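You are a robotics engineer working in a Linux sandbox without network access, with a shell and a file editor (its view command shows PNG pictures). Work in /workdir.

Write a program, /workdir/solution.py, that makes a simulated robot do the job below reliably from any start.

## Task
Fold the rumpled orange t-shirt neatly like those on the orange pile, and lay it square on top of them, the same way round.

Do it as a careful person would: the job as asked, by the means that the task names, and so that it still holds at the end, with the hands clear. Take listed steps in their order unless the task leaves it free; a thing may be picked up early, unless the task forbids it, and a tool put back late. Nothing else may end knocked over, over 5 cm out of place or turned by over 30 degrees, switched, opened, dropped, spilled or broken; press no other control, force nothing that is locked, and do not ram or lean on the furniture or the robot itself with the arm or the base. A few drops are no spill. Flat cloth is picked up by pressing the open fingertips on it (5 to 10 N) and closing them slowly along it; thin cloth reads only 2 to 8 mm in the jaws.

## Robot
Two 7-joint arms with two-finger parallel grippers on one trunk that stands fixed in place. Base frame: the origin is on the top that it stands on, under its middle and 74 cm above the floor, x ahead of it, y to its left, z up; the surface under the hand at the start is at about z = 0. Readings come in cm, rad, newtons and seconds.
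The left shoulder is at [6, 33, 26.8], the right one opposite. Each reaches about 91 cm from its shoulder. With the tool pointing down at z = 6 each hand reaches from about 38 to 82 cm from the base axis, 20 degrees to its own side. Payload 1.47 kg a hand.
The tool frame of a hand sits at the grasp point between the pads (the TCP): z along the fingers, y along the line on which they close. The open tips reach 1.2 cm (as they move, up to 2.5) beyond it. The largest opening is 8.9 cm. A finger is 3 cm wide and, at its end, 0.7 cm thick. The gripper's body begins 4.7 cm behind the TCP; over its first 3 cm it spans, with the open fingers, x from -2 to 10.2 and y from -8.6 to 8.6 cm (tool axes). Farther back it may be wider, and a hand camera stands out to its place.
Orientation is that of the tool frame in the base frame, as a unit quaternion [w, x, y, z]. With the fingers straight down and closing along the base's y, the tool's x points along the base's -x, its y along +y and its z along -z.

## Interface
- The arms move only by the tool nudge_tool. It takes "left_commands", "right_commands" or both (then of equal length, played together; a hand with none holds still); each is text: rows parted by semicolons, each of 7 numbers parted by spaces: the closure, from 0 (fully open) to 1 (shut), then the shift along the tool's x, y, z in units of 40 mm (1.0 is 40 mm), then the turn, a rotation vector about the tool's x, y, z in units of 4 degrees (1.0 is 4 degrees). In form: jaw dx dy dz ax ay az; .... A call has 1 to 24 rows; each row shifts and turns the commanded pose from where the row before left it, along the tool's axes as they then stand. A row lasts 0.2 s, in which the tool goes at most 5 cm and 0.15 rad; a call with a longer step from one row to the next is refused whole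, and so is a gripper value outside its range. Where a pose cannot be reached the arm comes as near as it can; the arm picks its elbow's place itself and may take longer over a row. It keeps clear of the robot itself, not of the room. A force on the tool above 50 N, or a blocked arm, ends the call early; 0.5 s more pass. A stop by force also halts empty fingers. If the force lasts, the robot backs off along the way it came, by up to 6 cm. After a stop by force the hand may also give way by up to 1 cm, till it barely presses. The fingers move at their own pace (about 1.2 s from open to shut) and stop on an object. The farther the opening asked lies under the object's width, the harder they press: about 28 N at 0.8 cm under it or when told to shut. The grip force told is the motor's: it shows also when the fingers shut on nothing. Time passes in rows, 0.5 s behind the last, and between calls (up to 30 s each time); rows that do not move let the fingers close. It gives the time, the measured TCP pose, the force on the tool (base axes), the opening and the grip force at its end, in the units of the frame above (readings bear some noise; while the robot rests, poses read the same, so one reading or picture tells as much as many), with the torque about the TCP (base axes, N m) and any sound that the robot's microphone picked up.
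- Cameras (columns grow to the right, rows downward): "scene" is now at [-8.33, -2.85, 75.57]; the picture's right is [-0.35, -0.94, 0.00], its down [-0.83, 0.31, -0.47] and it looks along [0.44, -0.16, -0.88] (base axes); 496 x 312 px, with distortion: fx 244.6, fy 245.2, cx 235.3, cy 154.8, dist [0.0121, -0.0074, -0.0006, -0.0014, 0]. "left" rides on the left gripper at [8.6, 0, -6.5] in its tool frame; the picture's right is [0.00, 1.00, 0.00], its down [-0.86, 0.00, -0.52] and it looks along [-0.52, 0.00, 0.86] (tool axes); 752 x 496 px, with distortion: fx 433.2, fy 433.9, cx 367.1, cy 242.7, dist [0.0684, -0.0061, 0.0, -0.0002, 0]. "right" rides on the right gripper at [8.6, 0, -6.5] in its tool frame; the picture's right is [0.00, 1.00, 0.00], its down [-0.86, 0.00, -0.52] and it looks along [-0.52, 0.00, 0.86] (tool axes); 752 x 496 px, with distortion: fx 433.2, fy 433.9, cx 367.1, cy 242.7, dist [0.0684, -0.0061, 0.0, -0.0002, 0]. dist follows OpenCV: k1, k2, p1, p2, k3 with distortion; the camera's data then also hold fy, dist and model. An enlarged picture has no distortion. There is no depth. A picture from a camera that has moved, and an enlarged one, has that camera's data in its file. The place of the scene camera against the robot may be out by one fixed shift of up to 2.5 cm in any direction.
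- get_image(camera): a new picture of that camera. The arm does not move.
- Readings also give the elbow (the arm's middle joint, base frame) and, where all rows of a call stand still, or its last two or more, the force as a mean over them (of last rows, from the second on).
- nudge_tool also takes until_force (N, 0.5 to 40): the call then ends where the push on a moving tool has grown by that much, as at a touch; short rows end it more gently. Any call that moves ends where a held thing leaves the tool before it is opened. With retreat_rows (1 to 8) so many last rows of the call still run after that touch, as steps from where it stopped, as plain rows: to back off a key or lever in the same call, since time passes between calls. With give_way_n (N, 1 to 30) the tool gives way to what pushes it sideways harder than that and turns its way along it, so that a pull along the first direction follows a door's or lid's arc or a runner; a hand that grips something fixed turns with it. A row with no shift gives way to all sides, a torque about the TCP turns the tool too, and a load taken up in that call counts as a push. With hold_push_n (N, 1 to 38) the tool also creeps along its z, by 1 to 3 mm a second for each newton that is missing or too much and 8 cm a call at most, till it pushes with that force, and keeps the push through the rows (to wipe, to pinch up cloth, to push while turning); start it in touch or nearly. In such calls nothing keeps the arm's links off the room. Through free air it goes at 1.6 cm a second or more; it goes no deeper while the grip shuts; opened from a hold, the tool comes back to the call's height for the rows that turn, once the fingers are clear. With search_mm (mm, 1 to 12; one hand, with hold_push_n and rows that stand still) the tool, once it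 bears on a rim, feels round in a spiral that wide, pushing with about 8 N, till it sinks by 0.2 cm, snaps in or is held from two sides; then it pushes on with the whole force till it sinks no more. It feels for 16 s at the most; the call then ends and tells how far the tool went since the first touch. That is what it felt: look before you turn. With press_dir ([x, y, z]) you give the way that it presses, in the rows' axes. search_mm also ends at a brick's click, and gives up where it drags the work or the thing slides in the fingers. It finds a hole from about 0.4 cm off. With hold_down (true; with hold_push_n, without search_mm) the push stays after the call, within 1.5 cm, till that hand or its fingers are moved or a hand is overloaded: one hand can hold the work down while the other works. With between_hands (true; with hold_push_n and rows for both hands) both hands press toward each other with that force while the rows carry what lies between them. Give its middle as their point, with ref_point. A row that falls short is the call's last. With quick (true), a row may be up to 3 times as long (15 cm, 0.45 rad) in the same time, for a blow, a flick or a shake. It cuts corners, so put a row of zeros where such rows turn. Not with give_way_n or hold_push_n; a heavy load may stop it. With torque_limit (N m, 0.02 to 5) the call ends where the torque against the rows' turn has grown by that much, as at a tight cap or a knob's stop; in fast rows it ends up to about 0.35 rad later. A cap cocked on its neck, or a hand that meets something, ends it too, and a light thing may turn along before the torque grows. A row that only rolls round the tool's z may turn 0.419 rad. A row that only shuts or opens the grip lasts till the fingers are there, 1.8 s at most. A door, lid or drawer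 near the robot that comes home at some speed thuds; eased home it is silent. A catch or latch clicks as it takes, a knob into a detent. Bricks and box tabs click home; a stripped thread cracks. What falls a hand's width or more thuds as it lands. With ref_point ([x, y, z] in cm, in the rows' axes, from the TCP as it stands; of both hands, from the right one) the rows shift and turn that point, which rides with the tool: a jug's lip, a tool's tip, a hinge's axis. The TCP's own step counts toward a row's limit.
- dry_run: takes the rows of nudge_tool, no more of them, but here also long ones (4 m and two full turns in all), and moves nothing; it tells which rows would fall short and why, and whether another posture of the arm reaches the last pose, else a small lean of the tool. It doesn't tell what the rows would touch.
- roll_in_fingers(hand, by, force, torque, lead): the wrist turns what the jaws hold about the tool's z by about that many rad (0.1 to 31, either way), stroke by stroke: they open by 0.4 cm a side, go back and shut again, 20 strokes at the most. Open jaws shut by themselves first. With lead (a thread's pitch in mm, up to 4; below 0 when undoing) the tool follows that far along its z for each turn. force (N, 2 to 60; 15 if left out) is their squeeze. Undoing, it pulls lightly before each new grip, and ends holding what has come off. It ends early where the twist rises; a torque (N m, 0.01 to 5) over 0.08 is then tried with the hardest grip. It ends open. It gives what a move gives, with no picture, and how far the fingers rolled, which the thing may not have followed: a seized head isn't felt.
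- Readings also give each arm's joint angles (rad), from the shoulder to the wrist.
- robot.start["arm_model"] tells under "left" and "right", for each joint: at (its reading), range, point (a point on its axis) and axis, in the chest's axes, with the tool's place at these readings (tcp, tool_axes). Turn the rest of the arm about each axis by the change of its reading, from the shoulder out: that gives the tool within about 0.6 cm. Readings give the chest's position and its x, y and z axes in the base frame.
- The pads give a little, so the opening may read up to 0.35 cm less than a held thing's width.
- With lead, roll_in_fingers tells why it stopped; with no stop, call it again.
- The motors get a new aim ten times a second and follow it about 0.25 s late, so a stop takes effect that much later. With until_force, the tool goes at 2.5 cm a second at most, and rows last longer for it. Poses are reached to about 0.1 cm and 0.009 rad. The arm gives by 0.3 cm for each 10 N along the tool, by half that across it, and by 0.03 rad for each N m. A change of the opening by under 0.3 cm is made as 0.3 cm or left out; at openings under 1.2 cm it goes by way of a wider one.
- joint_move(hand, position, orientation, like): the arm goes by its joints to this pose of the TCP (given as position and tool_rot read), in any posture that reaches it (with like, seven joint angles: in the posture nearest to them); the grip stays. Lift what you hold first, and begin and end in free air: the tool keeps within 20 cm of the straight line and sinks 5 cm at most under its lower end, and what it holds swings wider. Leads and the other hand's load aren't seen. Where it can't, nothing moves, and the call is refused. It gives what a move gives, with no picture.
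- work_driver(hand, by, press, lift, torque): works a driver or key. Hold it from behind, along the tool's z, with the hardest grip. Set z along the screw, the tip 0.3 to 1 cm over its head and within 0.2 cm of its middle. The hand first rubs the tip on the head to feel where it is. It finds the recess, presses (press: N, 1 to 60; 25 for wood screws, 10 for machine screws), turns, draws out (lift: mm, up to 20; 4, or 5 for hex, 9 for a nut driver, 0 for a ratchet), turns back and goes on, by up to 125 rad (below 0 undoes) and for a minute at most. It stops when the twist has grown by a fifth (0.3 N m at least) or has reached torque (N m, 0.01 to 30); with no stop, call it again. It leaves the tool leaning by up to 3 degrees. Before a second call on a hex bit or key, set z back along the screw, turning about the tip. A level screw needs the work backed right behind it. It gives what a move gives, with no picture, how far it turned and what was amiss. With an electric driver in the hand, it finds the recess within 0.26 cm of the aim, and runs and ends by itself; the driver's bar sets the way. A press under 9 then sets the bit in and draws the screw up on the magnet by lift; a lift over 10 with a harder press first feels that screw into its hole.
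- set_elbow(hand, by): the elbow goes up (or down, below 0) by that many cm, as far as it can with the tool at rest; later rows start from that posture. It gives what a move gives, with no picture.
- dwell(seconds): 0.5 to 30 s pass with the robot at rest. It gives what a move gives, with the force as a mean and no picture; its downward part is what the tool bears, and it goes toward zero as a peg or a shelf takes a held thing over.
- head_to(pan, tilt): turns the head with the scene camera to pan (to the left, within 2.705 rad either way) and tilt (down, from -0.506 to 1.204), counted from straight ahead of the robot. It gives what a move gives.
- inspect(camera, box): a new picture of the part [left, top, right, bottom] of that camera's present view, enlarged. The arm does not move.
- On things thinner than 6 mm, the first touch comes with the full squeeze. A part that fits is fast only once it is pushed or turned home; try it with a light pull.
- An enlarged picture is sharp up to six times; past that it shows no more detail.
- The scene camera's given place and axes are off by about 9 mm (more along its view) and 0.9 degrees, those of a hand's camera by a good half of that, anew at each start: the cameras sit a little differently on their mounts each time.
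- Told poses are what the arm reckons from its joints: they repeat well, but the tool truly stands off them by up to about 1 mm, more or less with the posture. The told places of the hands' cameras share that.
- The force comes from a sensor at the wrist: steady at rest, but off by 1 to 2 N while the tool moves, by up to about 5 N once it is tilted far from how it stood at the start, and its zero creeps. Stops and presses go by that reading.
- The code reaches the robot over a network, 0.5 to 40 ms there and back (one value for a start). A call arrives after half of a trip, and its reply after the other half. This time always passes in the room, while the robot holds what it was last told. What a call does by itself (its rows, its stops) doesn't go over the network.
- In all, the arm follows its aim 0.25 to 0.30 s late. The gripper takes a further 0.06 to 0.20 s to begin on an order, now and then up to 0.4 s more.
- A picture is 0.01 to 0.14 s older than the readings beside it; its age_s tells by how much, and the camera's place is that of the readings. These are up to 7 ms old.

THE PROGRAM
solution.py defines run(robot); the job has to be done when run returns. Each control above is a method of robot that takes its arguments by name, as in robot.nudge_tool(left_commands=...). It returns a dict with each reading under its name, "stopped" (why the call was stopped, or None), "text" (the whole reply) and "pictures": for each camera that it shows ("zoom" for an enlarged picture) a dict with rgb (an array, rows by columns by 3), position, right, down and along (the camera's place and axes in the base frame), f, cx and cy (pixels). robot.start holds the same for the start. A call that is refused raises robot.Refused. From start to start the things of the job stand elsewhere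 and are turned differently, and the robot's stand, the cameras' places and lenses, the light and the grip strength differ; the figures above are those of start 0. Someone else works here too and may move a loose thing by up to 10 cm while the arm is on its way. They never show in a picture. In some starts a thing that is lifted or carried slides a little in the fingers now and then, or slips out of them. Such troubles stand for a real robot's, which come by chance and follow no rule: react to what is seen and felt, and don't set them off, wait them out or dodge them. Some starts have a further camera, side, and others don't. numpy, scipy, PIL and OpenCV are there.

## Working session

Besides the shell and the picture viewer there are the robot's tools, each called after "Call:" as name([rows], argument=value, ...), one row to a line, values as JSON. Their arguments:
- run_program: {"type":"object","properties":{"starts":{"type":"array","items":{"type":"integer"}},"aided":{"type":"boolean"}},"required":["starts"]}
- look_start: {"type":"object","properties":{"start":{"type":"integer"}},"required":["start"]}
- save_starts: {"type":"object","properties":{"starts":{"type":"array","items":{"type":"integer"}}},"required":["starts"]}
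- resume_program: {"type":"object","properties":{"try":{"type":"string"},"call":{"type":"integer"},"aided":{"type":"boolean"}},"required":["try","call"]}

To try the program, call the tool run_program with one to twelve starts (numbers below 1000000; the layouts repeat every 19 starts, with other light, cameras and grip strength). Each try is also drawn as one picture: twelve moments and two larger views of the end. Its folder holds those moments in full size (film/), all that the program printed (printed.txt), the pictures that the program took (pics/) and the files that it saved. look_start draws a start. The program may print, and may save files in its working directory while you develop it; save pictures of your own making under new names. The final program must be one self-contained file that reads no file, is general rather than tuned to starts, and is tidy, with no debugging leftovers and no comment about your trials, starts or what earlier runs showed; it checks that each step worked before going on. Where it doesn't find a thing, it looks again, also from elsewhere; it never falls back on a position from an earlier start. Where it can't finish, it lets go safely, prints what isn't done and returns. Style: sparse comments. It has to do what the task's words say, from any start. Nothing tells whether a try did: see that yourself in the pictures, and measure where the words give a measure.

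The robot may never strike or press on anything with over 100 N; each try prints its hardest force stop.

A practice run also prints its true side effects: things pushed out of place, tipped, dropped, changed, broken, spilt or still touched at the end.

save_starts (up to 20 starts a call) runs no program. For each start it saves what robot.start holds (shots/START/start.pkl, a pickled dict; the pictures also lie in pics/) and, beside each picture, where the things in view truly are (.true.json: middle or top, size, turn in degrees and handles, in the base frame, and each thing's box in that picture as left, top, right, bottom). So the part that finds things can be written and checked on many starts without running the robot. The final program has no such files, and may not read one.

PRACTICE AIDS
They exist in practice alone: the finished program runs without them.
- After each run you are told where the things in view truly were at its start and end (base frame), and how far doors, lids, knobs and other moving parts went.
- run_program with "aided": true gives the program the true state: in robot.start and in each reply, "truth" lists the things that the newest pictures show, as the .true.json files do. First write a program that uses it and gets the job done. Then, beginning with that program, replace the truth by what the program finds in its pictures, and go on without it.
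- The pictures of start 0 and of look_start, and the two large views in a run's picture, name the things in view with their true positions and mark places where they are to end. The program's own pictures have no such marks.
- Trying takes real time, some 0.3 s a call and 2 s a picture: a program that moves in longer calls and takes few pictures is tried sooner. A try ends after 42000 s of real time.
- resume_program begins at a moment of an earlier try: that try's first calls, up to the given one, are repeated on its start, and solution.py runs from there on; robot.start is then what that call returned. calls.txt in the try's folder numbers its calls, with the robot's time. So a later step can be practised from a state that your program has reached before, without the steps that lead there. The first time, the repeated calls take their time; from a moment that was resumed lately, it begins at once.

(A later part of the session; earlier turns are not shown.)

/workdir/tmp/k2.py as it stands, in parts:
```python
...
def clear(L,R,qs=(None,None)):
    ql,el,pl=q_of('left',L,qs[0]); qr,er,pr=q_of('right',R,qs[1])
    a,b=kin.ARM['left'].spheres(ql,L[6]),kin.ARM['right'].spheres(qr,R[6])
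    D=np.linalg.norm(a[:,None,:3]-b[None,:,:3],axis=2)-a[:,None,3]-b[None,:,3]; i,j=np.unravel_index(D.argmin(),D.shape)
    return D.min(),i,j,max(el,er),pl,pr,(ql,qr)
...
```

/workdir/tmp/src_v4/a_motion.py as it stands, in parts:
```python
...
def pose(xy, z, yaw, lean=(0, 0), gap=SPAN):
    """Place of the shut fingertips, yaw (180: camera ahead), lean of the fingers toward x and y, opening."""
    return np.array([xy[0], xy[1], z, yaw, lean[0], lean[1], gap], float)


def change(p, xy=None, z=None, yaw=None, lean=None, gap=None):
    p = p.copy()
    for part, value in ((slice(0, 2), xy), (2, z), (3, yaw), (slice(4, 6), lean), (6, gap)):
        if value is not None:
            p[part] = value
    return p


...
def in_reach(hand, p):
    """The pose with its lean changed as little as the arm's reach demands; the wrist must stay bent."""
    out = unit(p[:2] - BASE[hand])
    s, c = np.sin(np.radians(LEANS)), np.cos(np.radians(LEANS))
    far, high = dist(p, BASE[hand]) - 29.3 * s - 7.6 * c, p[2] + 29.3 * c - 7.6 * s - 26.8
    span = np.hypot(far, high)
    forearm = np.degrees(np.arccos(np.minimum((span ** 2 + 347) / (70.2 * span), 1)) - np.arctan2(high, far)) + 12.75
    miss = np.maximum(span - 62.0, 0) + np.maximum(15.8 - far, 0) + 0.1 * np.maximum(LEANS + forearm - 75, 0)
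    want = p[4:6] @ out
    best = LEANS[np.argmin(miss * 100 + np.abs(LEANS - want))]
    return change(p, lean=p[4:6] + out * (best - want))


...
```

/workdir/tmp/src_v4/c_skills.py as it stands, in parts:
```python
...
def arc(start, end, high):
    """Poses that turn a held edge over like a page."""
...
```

View /workdir/runs/013_start0/film.png

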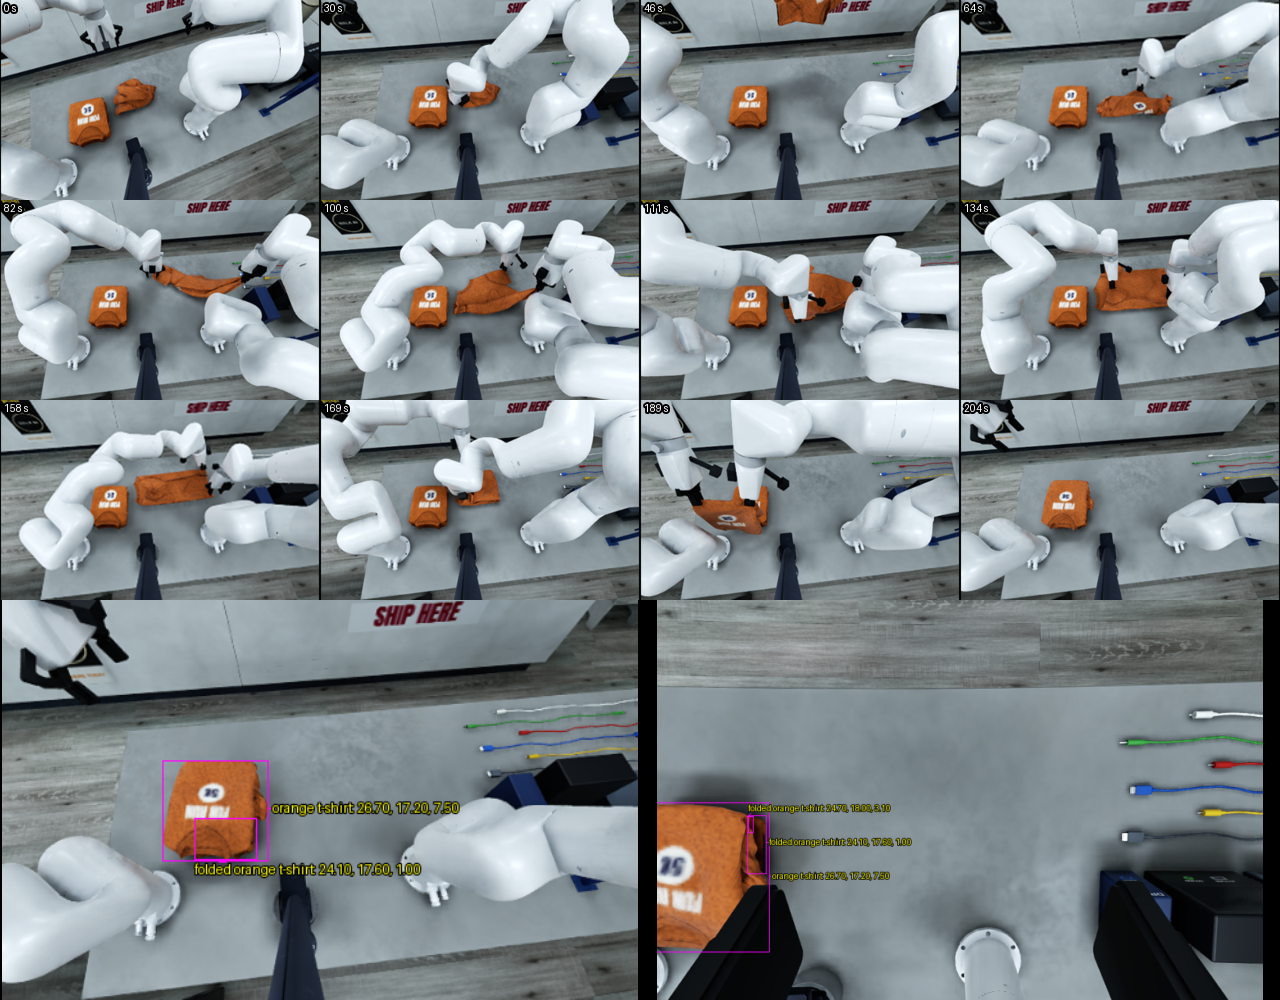

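```bash
cd /workdir; sed -i 's/np.maximum(span - 62.0, 0)/np.maximum(span - 63.4, 0)/' src/a_motion.py; cat > tmp/k3.py <<'EOF'
from k2 import *
def path(y,xc,lx,rx,lyaw,endl,endr):
    L=pose([xc-7.6,y],0.3,lyaw,(lx,0),4.4); R=pose([xc+7.6,y],0.3,180,(rx,0),4.4)
    pre=[(change(L,xy=[xc-7.6,y+d],z=z,lean=(lx,-l)),change(R,z=5)) for d,z,l in ((25,12,10),(15,8,8),(8,6,4),(0,4,0))]
    L2=change(L,xy=[xc-7.6,y+2.2],gap=0); R2=change(R,xy=[xc+7.6,y+2.2],gap=0)
    A=zip(arc(L2,change(L2,xy=[xc-7.6,y+39],z=2.6,lean=endl),13),arc(R2,change(R2,xy=[xc+7.6,y+39],z=2.6,lean=endr),13))
    out=[]; qs=(None,None)
    for a,b in pre+[(L,R),(L2,R2)]+list(A):
        g,i,j,e,pl,pr,qs=clear(a,b,qs); out.append('%.1f(%d,%d)%s'%(g,i,j,'!' if e>0.3 else ''))
        if a is L: ll=pl[4:6]
    print(y,xc,lx,rx,lyaw,ll.round(1),' '.join(out))
for y,xc in ((-37,36),(-37,38),(-39,37),(-28,36)):
    for lx,rx,lyaw in ((0,-20,0),(4,-20,0),(-3,-25,0)):
        path(y,xc,lx,rx,lyaw,(8,-15),(-12,-15))
EOF
cd tmp; python3 k3.py
```

```text
-37 36 0 -20 0 [ 1.6 -5. ] 12.0(26,5) 7.7(26,5) 5.6(26,1) 3.9(19,7) 3.7(19,5) 4.4(19,5) 3.9(21,16) 2.6(21,16) 2.6(21,16) 4.3(21,16) 6.8(21,16) 7.2(21,20) 7.6(21,20) 6.2(21,20)
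-37 36 4 -20 0 [ 5.2 -3.8] 11.7(26,5) 7.4(26,5) 4.3(19,5) 2.6(19,7) 2.4(19,5) 3.0(19,5) 3.4(19,7) 3.8(21,16) 3.6(21,16) 4.9(21,16) 7.2(21,16) 7.5(21,20) 7.6(21,20) 6.2(21,20)
-37 36 -3 -25 0 [-1.1 -5.9] 12.3(26,5) 8.0(26,5) 6.2(21,16) 4.4(19,7) 4.7(19,5) 5.1(19,7) 4.1(21,16) 2.9(21,16) 2.8(21,16) 4.3(21,16) 6.8(21,16) 7.3(21,20) 7.6(21,20) 6.2(21,20)
-37 38 0 -20 0 [ 2.1 -6.1] 13.4(26,5) 9.4(26,5) 5.7(21,16) 5.1(19,7) 5.3(19,5) 5.3(21,16) 3.6(21,16) 2.4(21,16) 2.4(21,16) 4.0(21,16) 6.4(21,16) 7.2(21,20) 7.5(21,20) 6.1(21,20)
-37 38 4 -20 0 [ 5.7 -4.9] 13.0(26,5) 9.0(26,5) 5.8(19,5) 3.9(19,7) 4.0(19,5) 4.7(19,5) 4.6(19,7) 3.6(21,16) 3.4(21,16) 4.7(21,16) 6.8(21,16) 7.4(21,20) 7.5(21,20) 6.1(21,20)
-37 38 -3 -25 0 [-0.5 -7.1] 13.8(26,5) 9.7(26,5) 5.9(21,16) 5.6(19,7) 6.1(19,7) 5.6(21,16) 3.9(21,16) 2.6(21,16) 2.6(21,16) 4.0(21,16) 6.4(21,16) 7.3(21,20) 7.4(21,20) 6.1(21,20)
-39 37 0 -20 0 [ 2.9 -9. ] 11.2(26,5) 7.8(26,5) 5.5(21,16) 3.9(19,5) 3.8(19,5) 4.5(19,5) 4.0(21,16) 2.4(21,16) 2.2(21,16) 3.6(21,16) 6.2(21,16) 7.1(21,20) 7.5(21,20) 6.1(21,20)
-39 37 4 -20 0 [ 6.6 -7.9] 10.7(26,5) 7.5(26,5) 4.3(19,5) 2.6(19,5) 2.6(19,5) 3.2(19,5) 3.4(19,7) 3.7(21,16) 3.2(21,16) 4.3(21,16) 6.5(21,16) 7.4(21,20) 7.5(21,20) 6.1(21,20)
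-39 37 -3 -25 0 [ 0.2 -9.9] 11.5(26,5) 8.2(26,5) 5.8(21,16) 4.6(19,7) 4.8(19,5) 5.4(19,7) 4.5(21,16) 2.7(21,16) 2.4(21,16) 3.7(21,16) 6.1(21,16) 7.2(21,20) 7.4(21,20) 6.1(21,20)
-28 36 0 -20 0 [0. 0.] 19.9(26,5) 13.1(22,20) 7.6(21,16) 4.7(21,16) 5.4(21,17) 5.5(21,17) 4.2(21,16) 3.5(21,16) 4.3(21,16) 6.3(21,16) 7.2(21,20) 7.6(21,20) 7.9(21,20) 6.7(21,20)
-28 36 4 -20 0 [ 4.  -0.1] 19.6(26,5) 12.9(26,5) 8.7(21,16) 4.7(26,1) 4.7(19,5) 5.6(19,5) 5.5(21,16) 4.7(21,16) 5.2(21,16) 6.9(21,16) 7.8(21,20) 7.8(21,20) 7.9(21,20) 6.7(21,20)
-28 36 -3 -25 0 [-3. -0.] 20.2(26,5) 13.4(26,5) 7.7(21,16) 4.9(21,16) 5.6(21,16) 5.7(21,16) 4.4(21,16) 3.7(21,16) 4.3(21,16) 6.3(21,16) 7.5(21,20) 7.7(21,20) 7.9(21,20) 6.7(21,20)
```

```bash
cd /workdir; ls; wc -l src/*.py; cat mk.sh; cat src/a_motion.py
```

```text
__pycache__
cal.py
cr.py
gr.py
kin.py
lg.py
lib.py
lq.py
mk.sh
mock0.py
mont.py
ov.py
pics
pk.py
rec.py
runs
sh.py
shots
sim
solution.py
src
start0
tmp
zf.py
  218 src/a_motion.py
  262 src/b_vision.py
   92 src/base0.py
  128 src/base1.py
  153 src/base2.py
  529 src/c_skills.py
   67 src/dev.py
   20 src/e1.py
   36 src/e2.py
   11 src/e3.py
   19 src/e4.py
  144 src/e5.py
  212 src/e6.py
   47 src/reh.py
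 1938 total
#!/bin/bash
# mk.sh [dev]
cd /workdir; cat src/a_motion.py src/b_vision.py src/c_skills.py > solution.py
[ "$1" = dev ] && cat src/dev.py >> solution.py
python3 -m py_compile solution.py && wc -l solution.py
"""Spread a rumpled t-shirt, fold it like those on the pile and lay it on them. Lengths in cm, angles in degrees."""
from itertools import combinations

import cv2
import numpy as np
from scipy.optimize import least_squares
from scipy.spatial.transform import Rotation as Rot

HANDS = ("left", "right")
OTHER = {"left": "right", "right": "left"}
SIGN = {"left": 1, "right": -1}
BASE = {"left": np.array([6.0, 33.0]), "right": np.array([6.0, -33.0])}
USUAL_BEARING = {"left": 25, "right": 5}
DOWN = np.diag([-1.0, 1.0, -1.0])
SPAN = 8.88
TIP = 2.43
LEANS = np.arange(-60, 80, 0.25)


class Setback(Exception):
    """A step did not work; the job goes on from a fresh look."""


class Missed(Setback):
    """A pinch took no cloth; the shirt lies as before."""


class Blocked(Setback):
    """An arm was stopped on its way."""


class Lost(Setback):
    """The shirt has to be looked for on the pile."""


class GiveUp(Exception):
    """The job cannot be finished."""


def unit(v):
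    v = np.asarray(v, float)
    return v / (np.linalg.norm(v) + 1e-9)


def heading(v):
    return float(np.degrees(np.arctan2(v[1], v[0])))


def way(angle):
    return np.array([np.cos(np.radians(angle)), np.sin(np.radians(angle))])


def across(v):
    return np.array([-v[1], v[0]])


def wrap(angle):
    return (angle + 180) % 360 - 180


def dist(a, b):
    return float(np.hypot(a[0] - b[0], a[1] - b[1]))


def pose(xy, z, yaw, lean=(0, 0), gap=SPAN):
    """Place of the shut fingertips, yaw (180: camera ahead), lean of the fingers toward x and y, opening."""
    return np.array([xy[0], xy[1], z, yaw, lean[0], lean[1], gap], float)


def change(p, xy=None, z=None, yaw=None, lean=None, gap=None):
    p = p.copy()
    for part, value in ((slice(0, 2), xy), (2, z), (3, yaw), (slice(4, 6), lean), (6, gap)):
        if value is not None:
            p[part] = value
    return p


def leaning(lean):
    return Rot.from_rotvec([lean[1], -lean[0], 0], degrees=True)


def axes(p):
    return (leaning(p[4:6]) * Rot.from_euler("z", p[3], degrees=True)).as_matrix() @ DOWN


def bearing(hand, xy):
    return heading(np.asarray(xy[:2]) - BASE[hand])


def in_reach(hand, p):
    """The pose with its lean changed as little as the arm's reach demands; the wrist must stay bent."""
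    out = unit(p[:2] - BASE[hand])
    s, c = np.sin(np.radians(LEANS)), np.cos(np.radians(LEANS))
    far, high = dist(p, BASE[hand]) - 29.3 * s - 7.6 * c, p[2] + 29.3 * c - 7.6 * s - 26.8
    span = np.hypot(far, high)
    forearm = np.degrees(np.arccos(np.minimum((span ** 2 + 347) / (70.2 * span), 1)) - np.arctan2(high, far)) + 12.75
    miss = np.maximum(span - 63.4, 0) + np.maximum(15.8 - far, 0) + 0.1 * np.maximum(LEANS + forearm - 75, 0)
    want = p[4:6] @ out
    best = LEANS[np.argmin(miss * 100 + np.abs(LEANS - want))]
    return change(p, lean=p[4:6] + out * (best - want))


def resting(p, height):
    """The pose lowered till its lower fingertip is at this height."""
    R = axes(p)
    back = TIP - np.interp(p[6], [0, 2.7, 4.5, 6.5, SPAN], [2.43, 2.5, 2.36, 2.0, 1.22])
    return change(p, z=height + back * R[2, 2] + abs(R[2, 1]) * (p[6] / 2 + 0.6) + abs(R[2, 0]))


class Arms:
    def __init__(self, robot):
        self.robot = robot
        self.state = dict(robot.start)
        self.at = {h: self.measured(h, SPAN if self.width(h) > 3 else 0) for h in HANDS}

    def __getitem__(self, hand):
        return self.at[hand]

    def width(self, hand):
        return self.state[hand + "_gripper_width"]

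    def force(self, hand):
        return np.array(self.state[hand + "_wrist_force"], float)

    def holds(self, hand):
        return bool(self.at[hand][6] == 0 and 0.08 < self.width(hand) < 3)

    def tool(self, hand):
        w, x, y, z = self.state[hand + "_tool_rot"]
        return np.array(self.state[hand + "_position"], float), Rot.from_quat([x, y, z, w]).as_matrix()

    def measured(self, hand, gap, near=None):
        tcp, R = self.tool(hand)
        tip = tcp + TIP * R[:, 2]
        lean = unit(R[:2, 2]) * np.degrees(np.arccos(np.clip(-R[2, 2], -1, 1)))
        yaw = heading(-leaning(lean).inv().apply(R[:, 0]))
        if near is None:
            near = bearing(hand, tip) + 180 + SIGN[hand] * np.degrees(self.state[hand + "_joint angles"][6])
        return pose(tip, tip[2], near + wrap(yaw - near), lean, gap)

    def rows(self, hand, poses):
        tcp, R = self.tool(hand)
        rows = []
        for p in poses:
            S = axes(p)
            goal = p[:3] - TIP * S[:, 2]
            row = np.clip(1 - p[6] / SPAN, 0, 1), *(R.T @ (goal - tcp) / 4), *(Rot.from_matrix(R.T @ S).as_rotvec(degrees=True) / 4)
            rows.append(" ".join("%.4f" % v for v in row))
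            tcp, R = goal, S
        return "; ".join(rows)

    def plan(self, goals, step, turn):
        """One pose a row, from where the hands are through their goals, leg by leg together."""
        now = {h: self.at[h] for h in goals}
        paths = {h: [] for h in goals}
        for leg in range(max(map(len, goals.values()))):
            then = {h: in_reach(h, g[min(leg, len(g) - 1)]) for h, g in goals.items()}
            fine, cost = {}, np.zeros(12)
            for h in goals:
                fine[h] = np.array([now[h]] + [in_reach(h, p) for p in np.linspace(now[h], then[h], 13)[1:]])
                R = Rot.from_matrix([axes(p) for p in fine[h]])
                shifts = np.linalg.norm(np.diff(fine[h][:, :3] - R.apply([0, 0, TIP]), axis=0), axis=1)
                cost = np.max([cost, shifts / step, (R[:-1].inv() * R[1:]).magnitude() / turn], axis=0)
            total = np.r_[0, np.cumsum(cost + 1e-4)]
            marks = np.linspace(0, total[-1], int(np.ceil(total[-1])) + 1)[1:]
            for h in goals:
                paths[h] += list(np.stack([np.interp(marks, total, column) for column in fine[h].T], 1))
            now = then
        return paths

    def go(self, goals, step=4.6, **options):
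        """Moves through the poses given for each hand, `step` cm a row. Returns why it was stopped, if it was."""
        goals = {h: g if isinstance(g, list) else [g] for h, g in goals.items()}
        quick = step > 4.8
        if quick:
            options["quick"] = True
        paths = self.plan(goals, step, 0.3 if quick else 0.138)
        while True:
            left = len(next(iter(paths.values())))
            size = -(-left // -(-left // 24))
            commands = {h + "_commands": self.rows(h, path[:size]) for h, path in paths.items()}
            self.state.update(self.robot.nudge_tool(**commands, **options))
            for h, path in paths.items():
                self.at[h] = self.measured(h, path[size - 1][6], path[size - 1][3])
            if self.state["stopped"] or size == left:
                return self.state["stopped"]
            paths = self.plan({h: path[size:] for h, path in paths.items()}, *((14, 0.43) if quick else (4.95, 0.148)))

    def picture(self, hand):
        self.state.update(self.robot.get_image(camera=hand))
        return self.state["pictures"][hand]

    def fingers(self, hand):
        tcp, R = self.tool(hand)
        half = self.width(hand) / 2
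        tip = 1.6 if half > 4 else 2.8
        shape = np.array([(x, y, z) for x in (-1.8, 1.8) for y, z in ((half - 0.3, tip), (half + 1.2, tip), (half - 0.3, -4), (half + 2.6, -4))])
        return [tcp + shape * [1, side, 1] @ R.T for side in (1, -1)]

    def body(self, hand):
        tcp, R = self.tool(hand)
        return tcp + np.array([(x, y, z) for x in (-5, 11.5) for y in (-5.5, 5.5) for z in (-4.5, -26)]) @ R.T

    def settle(self, hand, goal):
        """Goes by the joints to a pose in free air, if the hand is not there or its elbow has drifted sideways."""
        p = in_reach(hand, goal)
        R = axes(p)
        tcp, (x, y, z, w) = p[:3] - TIP * R[:, 2], Rot.from_matrix(R).as_quat().tolist()
        inward = -SIGN[hand] * bearing(hand, tcp - 27 * R[:, 2])
        twist = (inward - USUAL_BEARING[hand]) / 2
        if abs(np.degrees(self.state[hand + "_joint angles"][2]) - twist) < 16 and np.linalg.norm(self.at[hand][:3] - p[:3]) < 3:
            return
        like = np.radians([inward - twist, -20, twist, 100, 0, 85, inward + SIGN[hand] * (p[3] - 180)])
        try:
            self.state.update(self.robot.joint_move(hand=hand, position=tcp.tolist(), orientation=[w, x, y, z], like=like.tolist()))
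        except self.robot.Refused:
            self.state.update(self.robot.set_elbow(hand=hand, by=15))
        self.at[hand] = self.measured(hand, self.at[hand][6])
```

```bash
cd /workdir; cat src/b_vision.py; cat src/dev.py
```

```text
CELL = 0.2
CORNER = np.array([-2.0, -66.0])
GRID = CORNER + CELL * np.indices((390, 640)).transpose(1, 2, 0)

# Half of the flat shirt's outline, across and up from the middle of its hem.
HEM, ARMPIT, CUFF, SLEEVE, SHOULDER, NECK = np.array([(16.1, 0), (16.2, 24.6), (19.8, 24.0), (24.8, 32.5), (15.0, 37.3), (4.8, 41.4)])
HEM_PART = np.array([(-HEM[0], 10), -HEM, HEM, (HEM[0], 10)])
CORNER_PART = np.array([(7, 0), HEM, (HEM[0], 12)])
SLEEVE_PART = np.array([ARMPIT - [0, 3], ARMPIT, CUFF, SLEEVE, SHOULDER])
SIDE_PART = np.array([(2, 0), HEM, ARMPIT - [0, 2]])


class Frame:
    """A place on the table: v runs toward the collar, u to the right of that."""

    def __init__(self, origin, angle):
        self.origin, self.angle = np.array(origin, float), wrap(angle)
        self.up, self.side = way(angle), way(angle - 90)

    def __call__(self, uv):
        return self.origin + np.asarray(uv, float) @ [self.side, self.up]

    def local(self, xy):
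        return (np.asarray(xy) - self.origin) @ np.transpose([self.side, self.up])


def project(pic, points):
    q = (points - pic["position"]) @ np.transpose([pic["right"], pic["down"], pic["along"]])
    depth = np.maximum(q[..., 2], 0.5)
    x, y = np.clip(q[..., 0] / depth, -1.5, 1.5), np.clip(q[..., 1] / depth, -1.5, 1.5)
    k1, k2, p1, p2, k3 = pic.get("dist", np.zeros(5))
    r2 = x * x + y * y
    radial = 1 + r2 * (k1 + r2 * (k2 + r2 * k3))
    u = pic["f"] * (x * radial + 2 * p1 * x * y + p2 * (r2 + 2 * x * x)) + pic["cx"]
    v = pic.get("fy", pic["f"]) * (y * radial + p1 * (r2 + 2 * y * y) + 2 * p2 * x * y) + pic["cy"]
    return np.stack([u, v], -1)


def remounted(pic, error):
    """The picture with its camera shifted and turned in its own axes."""
    R = np.array([pic["right"], pic["down"], pic["along"]])
    right, down, along = Rot.from_rotvec(error[3:], degrees=True).as_matrix() @ R
    return {**pic, "position": pic["position"] + error[:3] @ R, "right": right, "down": down, "along": along}


def features(pic):
    """The sight lines of a picture's features in the camera's axes, and what the features look like."""
    points, looks = cv2.SIFT_create(1500, contrastThreshold=0.02).detectAndCompute(cv2.cvtColor(pic["rgb"], cv2.COLOR_RGB2GRAY), None)
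    if len(points) < 2:
        return None, None
    lens = np.array([[pic["f"], 0, pic["cx"]], [0, pic.get("fy", pic["f"]), pic["cy"]], [0, 0, 1]])
    flat = cv2.undistortPoints(np.array([[p.pt] for p in points]), lens, np.array(pic.get("dist", np.zeros(5)), float))[:, 0]
    return np.c_[flat, np.ones(len(flat))], looks


def crossing(first, second, errors):
    """By how many pixels pairs of sight lines miss each other, and how far away. Each side is (hand, picture, lines)."""
    origins, ways = [], []
    for hand, pic, lines in (first, second):
        pic = remounted(pic, errors[hand])
        lines = lines @ [pic["right"], pic["down"], pic["along"]]
        origins.append(pic["position"])
        ways.append(lines / np.linalg.norm(lines, axis=1, keepdims=True))
    base, normal = origins[1] - origins[0], np.cross(*ways)
    size = np.linalg.norm(normal, axis=1) + 1e-9
    ranges = [(np.cross(base, w) * normal).sum(1) / size ** 2 for w in ways]
    return normal @ base / size / np.hypot(*ranges) * pic["f"], np.minimum(*ranges)


def mounting_errors(shots):
    """How each hand's camera sits off its told place, from what several (hand, picture) shots have in common."""
    errors = {h: np.zeros(6) for h in HANDS}
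    seen = [(hand, pic, *features(pic)) for hand, pic in shots]
    pairs = []
    for a, b in combinations([s for s in seen if s[2] is not None], 2):
        matches = [(m.queryIdx, m.trainIdx) for m, rival in cv2.BFMatcher().knnMatch(a[3], b[3], k=2) if m.distance < 0.75 * rival.distance]
        if len(matches) > 4 and np.linalg.norm(a[1]["position"] - b[1]["position"]) > 4:
            i, j = np.transpose(matches)
            miss, far = crossing((*a[:2], a[2][i]), (*b[:2], b[2][j]), errors)
            good = (np.abs(miss) < 14) & (far > 20) & (far < 250)
            if good.sum() > 4:
                pairs.append(((*a[:2], a[2][i[good]]), (*b[:2], b[2][j[good]])))

    def misses(x):
        return np.concatenate([crossing(*pair, dict(zip(HANDS, x.reshape(2, 6))))[0] for pair in pairs] + [0.3 * x])

    return dict(zip(HANDS, least_squares(misses, np.zeros(12), loss="cauchy", f_scale=0.5).x.reshape(2, 6)))


def level_of(pics, middle):
    """The height at which two pictures agree best on the patch around a place."""
    patch = middle + np.mgrid[-7:7:0.15, -7:7:0.15].T

    def agreement(z):
        points = np.dstack([patch, np.full(patch.shape[:2], z)])
        looks = [cv2.remap(p["rgb"][..., 2].astype(np.float32), project(p, points).astype(np.float32), None, cv2.INTER_LINEAR) for p in pics]
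        return np.nan_to_num(np.corrcoef(looks[0].ravel(), looks[1].ravel())[0, 1])

    best, level = max((agreement(z), z) for z in np.arange(1, 16, 0.1))
    return level if best > 0.6 else None


def disc(radius):
    return cv2.getStructuringElement(cv2.MORPH_ELLIPSE, (2 * round(radius / CELL) + 1,) * 2)


def grown(mask, radius):
    return (cv2.dilate if radius > 0 else cv2.erode)(mask.astype(np.uint8), disc(abs(radius))) > 0


def area(mask):
    return mask.sum() * CELL ** 2


def sample(field, points):
    cells = ((points - CORNER) / CELL).astype(np.float32).reshape(1, -1, 2)
    return cv2.remap(field.astype(np.float32), cells[..., 1], cells[..., 0], cv2.INTER_LINEAR, borderMode=cv2.BORDER_REPLICATE)[0]


def block(frame, half, top):
    return np.array([[*frame(half * [u, v]), z] for u in (-1, 1) for v in (-1, 1) for z in (0, top)])


class View:
    """A picture redrawn as a map of the level z; `screens` are convex bodies that hide what is behind them."""

    def __init__(self, pic, z=0.5, screens=()):
        self.pic, self.z = pic, z
        pixels = project(pic, np.dstack([GRID, np.full(GRID.shape[:2], z)])).astype(np.float32)
        clear = np.pad(np.ones(np.subtract(pic["rgb"].shape[:2], 4), np.uint8), 2)
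        for body in screens:
            cv2.fillConvexPoly(clear, cv2.convexHull(project(pic, body).astype(np.int32)), 0)
        self.seen = cv2.remap(clear, pixels, None, cv2.INTER_NEAREST) > 0
        rgb = cv2.remap(cv2.GaussianBlur(pic["rgb"].astype(np.float32), (0, 0), 0.7), pixels, None, cv2.INTER_LINEAR) + 1
        plain = self.seen & (np.ptp(rgb, axis=2) < 0.3 * rgb.max(2)) & (rgb.max(2) > 50)
        if plain.any():
            grey = np.median(rgb[plain], axis=0)
            rgb *= grey.mean() / grey
        self.light = rgb.mean(2)
        red, green, blue = rgb.transpose(2, 0, 1)
        orange = self.seen & (red - blue > 0.36 * red + 3) & (red > 1.15 * green) & (green > 0.9 * blue)
        self.orange = grown(grown(orange, -0.4), 0.4)

    def blobs(self, gap=0.4):
        """The patches of orange cloth, print included, largest first."""
        closed = grown(grown(self.orange, gap), -gap).astype(np.uint8)
        rims = sorted(cv2.findContours(closed, cv2.RETR_EXTERNAL, cv2.CHAIN_APPROX_NONE)[0], key=cv2.contourArea, reverse=True)
        return [cv2.fillPoly(np.zeros_like(closed), [rim], 1) > 0 for rim in rims if cv2.contourArea(rim) * CELL ** 2 > 25]

    def print_on(self, blob):
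        return grown(blob, -0.6) & self.seen & ~self.orange & (self.light > 0.9 * np.median(self.light[blob]))

    def folded_shirt(self):
        """The most rectangular patch with a print on it."""
        found = [b for b in self.blobs() if area(b) > 200 and area(self.print_on(b)) > 15 and rectangle(b)[2] > 0.78]
        return max(found, key=lambda b: rectangle(b)[2], default=None)

    def table_edge(self):
        """How far ahead the smooth top gives way to the floor."""
        light = cv2.GaussianBlur(np.log(self.light), (0, 0), 2, sigmaY=0.7)
        rough = np.abs(light - cv2.GaussianBlur(light, (1, 9), 0))
        bare = grown(self.seen, -1.4) & ~grown(self.orange, 3) & (np.abs(GRID[..., 1] + 5) < 38)
        rows = np.array([np.log(np.median(r[b]) + 1e-4) if b.sum() > 50 else np.nan for r, b in zip(rough, bare)])
        steps = np.array([rows[i:i + 15].mean() - rows[i - 15:i].mean() if GRID[i, 0, 0] > 35 else 0 for i in range(len(rows) - 15)])
        best = np.argmax(np.nan_to_num(steps))
        return float(GRID[best, 0, 0] + 1.2) if steps[best] > 0.5 else None


def rectangle(blob):
    """The middle and heading of the long axis, the size, and how well the patch fills it."""
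    middle, size, angle = cv2.minAreaRect(GRID[blob].astype(np.float32))
    frame = Frame(middle, angle if size[0] > size[1] else angle + 90)
    return frame, np.sort(size), area(blob) / np.prod(np.add(size, CELL))


def collar_first(view, blob, frame, size):
    """The frame turned toward the end of a folded shirt that shows the collar's seams."""
    seams = np.hypot(*np.gradient(cv2.GaussianBlur(np.log(view.light), (0, 0), 0.8)))
    u, v = frame.local(GRID).transpose(2, 0, 1)
    cloth = grown(blob, -1.0) & ~grown(view.print_on(blob), 1.0) & (np.abs(u) < 0.3 * size[0])
    ends = [np.mean(seams[cloth & (sign * v > 0.25 * size[1])]) for sign in (1, -1)]
    return Frame(frame.origin, frame.angle + 180 * (ends[1] > ends[0]))


def locate(mask, points, angle):
    """The frame, turned little from this angle, that lays the (u, v) points best on the mask, and the share that hit it."""
    field, fits = cv2.GaussianBlur(mask.astype(np.float32), (0, 0), 1), []
    for turned in angle + np.arange(-30, 31, 1.5):
        stencil = np.zeros((161, 161), np.float32)
        np.add.at(stencil, tuple((Frame((0, 0), turned)(points) / CELL + 80).round().astype(int).clip(0, 160).T), 1 / len(points))
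        hits = cv2.filter2D(field, -1, stencil, borderType=cv2.BORDER_CONSTANT)
        fits.append((hits.max(), turned, np.unravel_index(hits.argmax(), hits.shape)))
    share, turned, cell = max(fits)
    return Frame(GRID[cell], turned), share


def spaced(line):
    """Points along a counter-clockwise line, and the outward normal at each."""
    counts = [(a, b, max(1, round(dist(a, b) / 0.8))) for a, b in zip(line, line[1:])]
    return (np.vstack([np.linspace(a, b, 2 * n + 1)[1::2] for a, b, n in counts]),
            np.vstack([np.tile(-across(unit(b - a)), (n, 1)) for a, b, n in counts]))


class Shape:
    """The shirt's patch on the table, of which only the `known` part shows."""

    def __init__(self, cloth, known):
        self.cloth, self.known, self.points = cloth, known, GRID[cloth]
        inside = cv2.distanceTransform((cloth | ~known).astype(np.uint8), cv2.DIST_L2, 5)
        outside = cv2.distanceTransform((~cloth).astype(np.uint8), cv2.DIST_L2, 5)
        self.beyond = (outside - inside + np.where(cloth, 0.5, -0.5)) * CELL
        self.sure = grown(known, -0.6).astype(np.float32)

    def tip(self, direction):
        """The end of the cloth in a direction, and the way in which that corner points."""
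        reach = self.points @ direction
        end = self.points[reach > reach.max() - 0.35].mean(0)
        end = self.points[np.argmin(np.linalg.norm(self.points - end, axis=1))]
        return end, unit(end - self.points[np.linalg.norm(self.points - end, axis=1) < 4.5].mean(0))

    def tips(self):
        """The corners that stick out in plain view, the farthest from the middle first."""
        middle, found = self.points.mean(0), []
        for end, outward in sorted((self.tip(way(a)) for a in range(0, 360, 15)), key=lambda t: 0.1 * t[0][0] - dist(t[0], middle)):
            if sample(self.sure, end + outward)[0] > 0.5 and all(dist(end, t[0]) > 6 for t in found):
                found.append((end, outward))
        return found

    def find(self, line, corner, toward, angle):
        """Lays a stretch of the flat shirt's outline on the rim, its `corner` near the cloth's end `toward` a heading.

        Returns the shirt's frame, whose angle is about the one given, and the mean miss."""
        rim, normals = spaced(line)

        def frame(x):
            return Frame(x[:2] - Frame((0, 0), x[2])(corner), x[2])

        def gaps(x):
            return np.where(sample(self.sure, frame(x)(rim)) > 0.5, sample(self.beyond, frame(x)(rim)), 0.4)

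        def slopes(x):
            return np.transpose([(gaps(x + d) - gaps(x - d)).clip(-0.6, 0.6) / (2 * d.max()) for d in np.diag([0.2, 0.2, 0.8])])

        def miss(x):
            facing = sample(self.beyond, frame(x)(rim - 0.8 * normals)) < gaps(x) - 0.45
            return np.where(sample(self.sure, frame(x)(rim)) > 0.5, np.where(facing, np.minimum(np.abs(gaps(x)), 1.5), 1.5), 0.4).mean()

        start, play = np.r_[self.tip(way(toward))[0], angle], np.array([4, 4, 42])
        best = min((least_squares(gaps, start + [0, 0, turn], slopes, (start - play, start + play), loss="cauchy", f_scale=0.4, x_scale=[1, 1, 3], max_nfev=25).x
                    for turn in (-30, -15, 0, 15, 30)), key=miss)
        return frame(best), miss(best)

    def extent(self, frame, u=None, v=None):
        """The two ends of the cloth along the line at this u or this v."""
        fixed, at = (0, u) if v is None else (1, v)
        uv = frame.local(self.points)
        line = uv[np.abs(uv[:, fixed] - at) < 1.5, 1 - fixed]
        if not len(line):
            raise Setback("the shirt is out of shape")
        return np.percentile(line, [0.7, 99.3]) + [-0.25, 0.25]


# ---- development only
import pickle, time, traceback
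np.set_printoptions(precision=1, suppress=True, linewidth=250)
T0 = time.time(); LIMIT = 5400; TIME_LIMIT = 330; _log = open("log.txt", "w"); _run = run
class TimeUp(Exception): pass
def log(*a): print(*[round(float(x), 2) if isinstance(x, (float, np.floating)) else np.array(x) if isinstance(x, list) else x for x in a], file=_log, flush=True)

class Spy:
    def __init__(s, robot):
        s.r = robot; s.start = robot.start; s.Refused = robot.Refused; s.last = dict(robot.start); s.n = 0; s.stage = ""; s.job = None; s.shirt = None; s.cam = None
        pics = s.start["pictures"]
        if "scene" in pics and "side" not in pics:
            s.cam = ("scene", None); s.call("head_to", pan=-0.1, tilt=1.1)
        for c in ("scene", "side"):
            if c in pics and pics[c]["position"][0] > 300 and pics[c]["position"][1] < 250 and not s.cam:
                uv = project(pics[c], np.array([[x, y, z] for x in (10, 62) for y in (-48, 45) for z in (-12, 58)], float))
                s.cam = (c, [int(v) for v in (*uv.min(0), *uv.max(0))])
    def call(s, name, **k):
        if time.time() - T0 > LIMIT and s.stage != "end": raise TimeUp()
        try: out = getattr(s.r, name)(**k)
        except s.Refused as e: log("   REFUSED", name, str(e)[:300]); raise
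        s.n += 1; s.last.update(out)
        s.shirt = next((t for t in out.get("truth") or [] if t["name"] == "orange t-shirt"), s.shirt)
        if name in ("nudge_tool", "joint_move", "set_elbow"):
            o = s.last; rows = max([v.count(";") + 1 for v in k.values() if isinstance(v, str)], default=0)
            log(f"   #{s.n} {name[:5]}{rows} t={o['t']:.1f} r={time.time() - T0:.0f}", *[f"{h[0]}{np.array(o[h + '_position'])} F{np.array(o[h + '_wrist_force'])} w{o[h + '_gripper_width']} q{np.array(o[h + '_joint angles'])}" for h in HANDS],
                (o["stopped"] or "")[:110], *[l[:200] for l in o["text"].split("\n") if "short" in l or "sound" in l or "thud" in l])
            if name == "nudge_tool" and s.stage not in ("survey", "") and min(o[h + "_gripper_width"] for h in HANDS) < 4: s.shot()
        if name == "get_image" and k["camera"] in HANDS:
            j = s.job; o = s.last
            pickle.dump({"pic": out["pictures"][k["camera"]], "truth": out.get("truth"), "state": {a: v for a, v in o.items() if a not in ("pictures", "truth")}, "hand": k["camera"],
                         "job": j and {a: v if a != "pile" or v is None else (v.origin, v.angle) for a, v in vars(j).items() if a != "arms"}}, open(f"v{s.n:03d}_{s.stage}.pkl", "wb"))
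        return out
    def shot(s):
        if not s.cam: return
        n = s.n
        out = s.call("inspect", camera=s.cam[0], box=s.cam[1]) if s.cam[1] else s.call("get_image", camera=s.cam[0])
        cv2.imwrite(f"s{n:03d}_{s.stage}.jpg", out["pictures"]["zoom" if s.cam[1] else s.cam[0]]["rgb"][:, :, ::-1])
    def __getattr__(s, name): return lambda **k: s.call(name, **k)

def run(robot):
    spy = Spy(robot)
    Job.note = lambda self, *a: log("NOTE", *a)
    def hook(name):
        f = getattr(Job, name)
        def g(self, *a, **k):
            spy.job = self; before, spy.stage = spy.stage, name; r = "FAIL"
            try: r = f(self, *a, **k); return r
            finally:
                t = spy.shirt
                log(f"{name} ->", r if isinstance(r, (str, bool, float, np.bool_)) else "", f"t={spy.last['t']:.0f}", *([f"hem {t['own_corners'][:2]} sleeves {t['own_corners'][2:]} neck {t['neck']} open {t['lies_open']} top {t['top_z']}"] if t and "own_corners" in t else []))
                spy.stage = before
        setattr(Job, name, g)
    for name in STAGES: hook(name)
    try: _run(spy)
    except TimeUp: log("TIME UP")
    except Exception: log(traceback.format_exc()); print(traceback.format_exc()[-600:])
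    spy.stage = "end"
    try:
        j = spy.job
        if not any(j.arms.holds(h) for h in HANDS):
            j.travel({"left": beside(j.pile.origin, 95), "right": change(OVERHEAD, xy=[42, -26])}); j.arms.picture("right"); j.arms.picture("left")
            log("TRUTH", spy.last.get("truth"))
    except Exception: log(traceback.format_exc())
STAGES = "survey take_tip shake_out take_off_pile bring_back lay_by_lowest lay_out lay_by_side fold_near_side fold_far_side fold_hem stack check_pile let_go".split()
```

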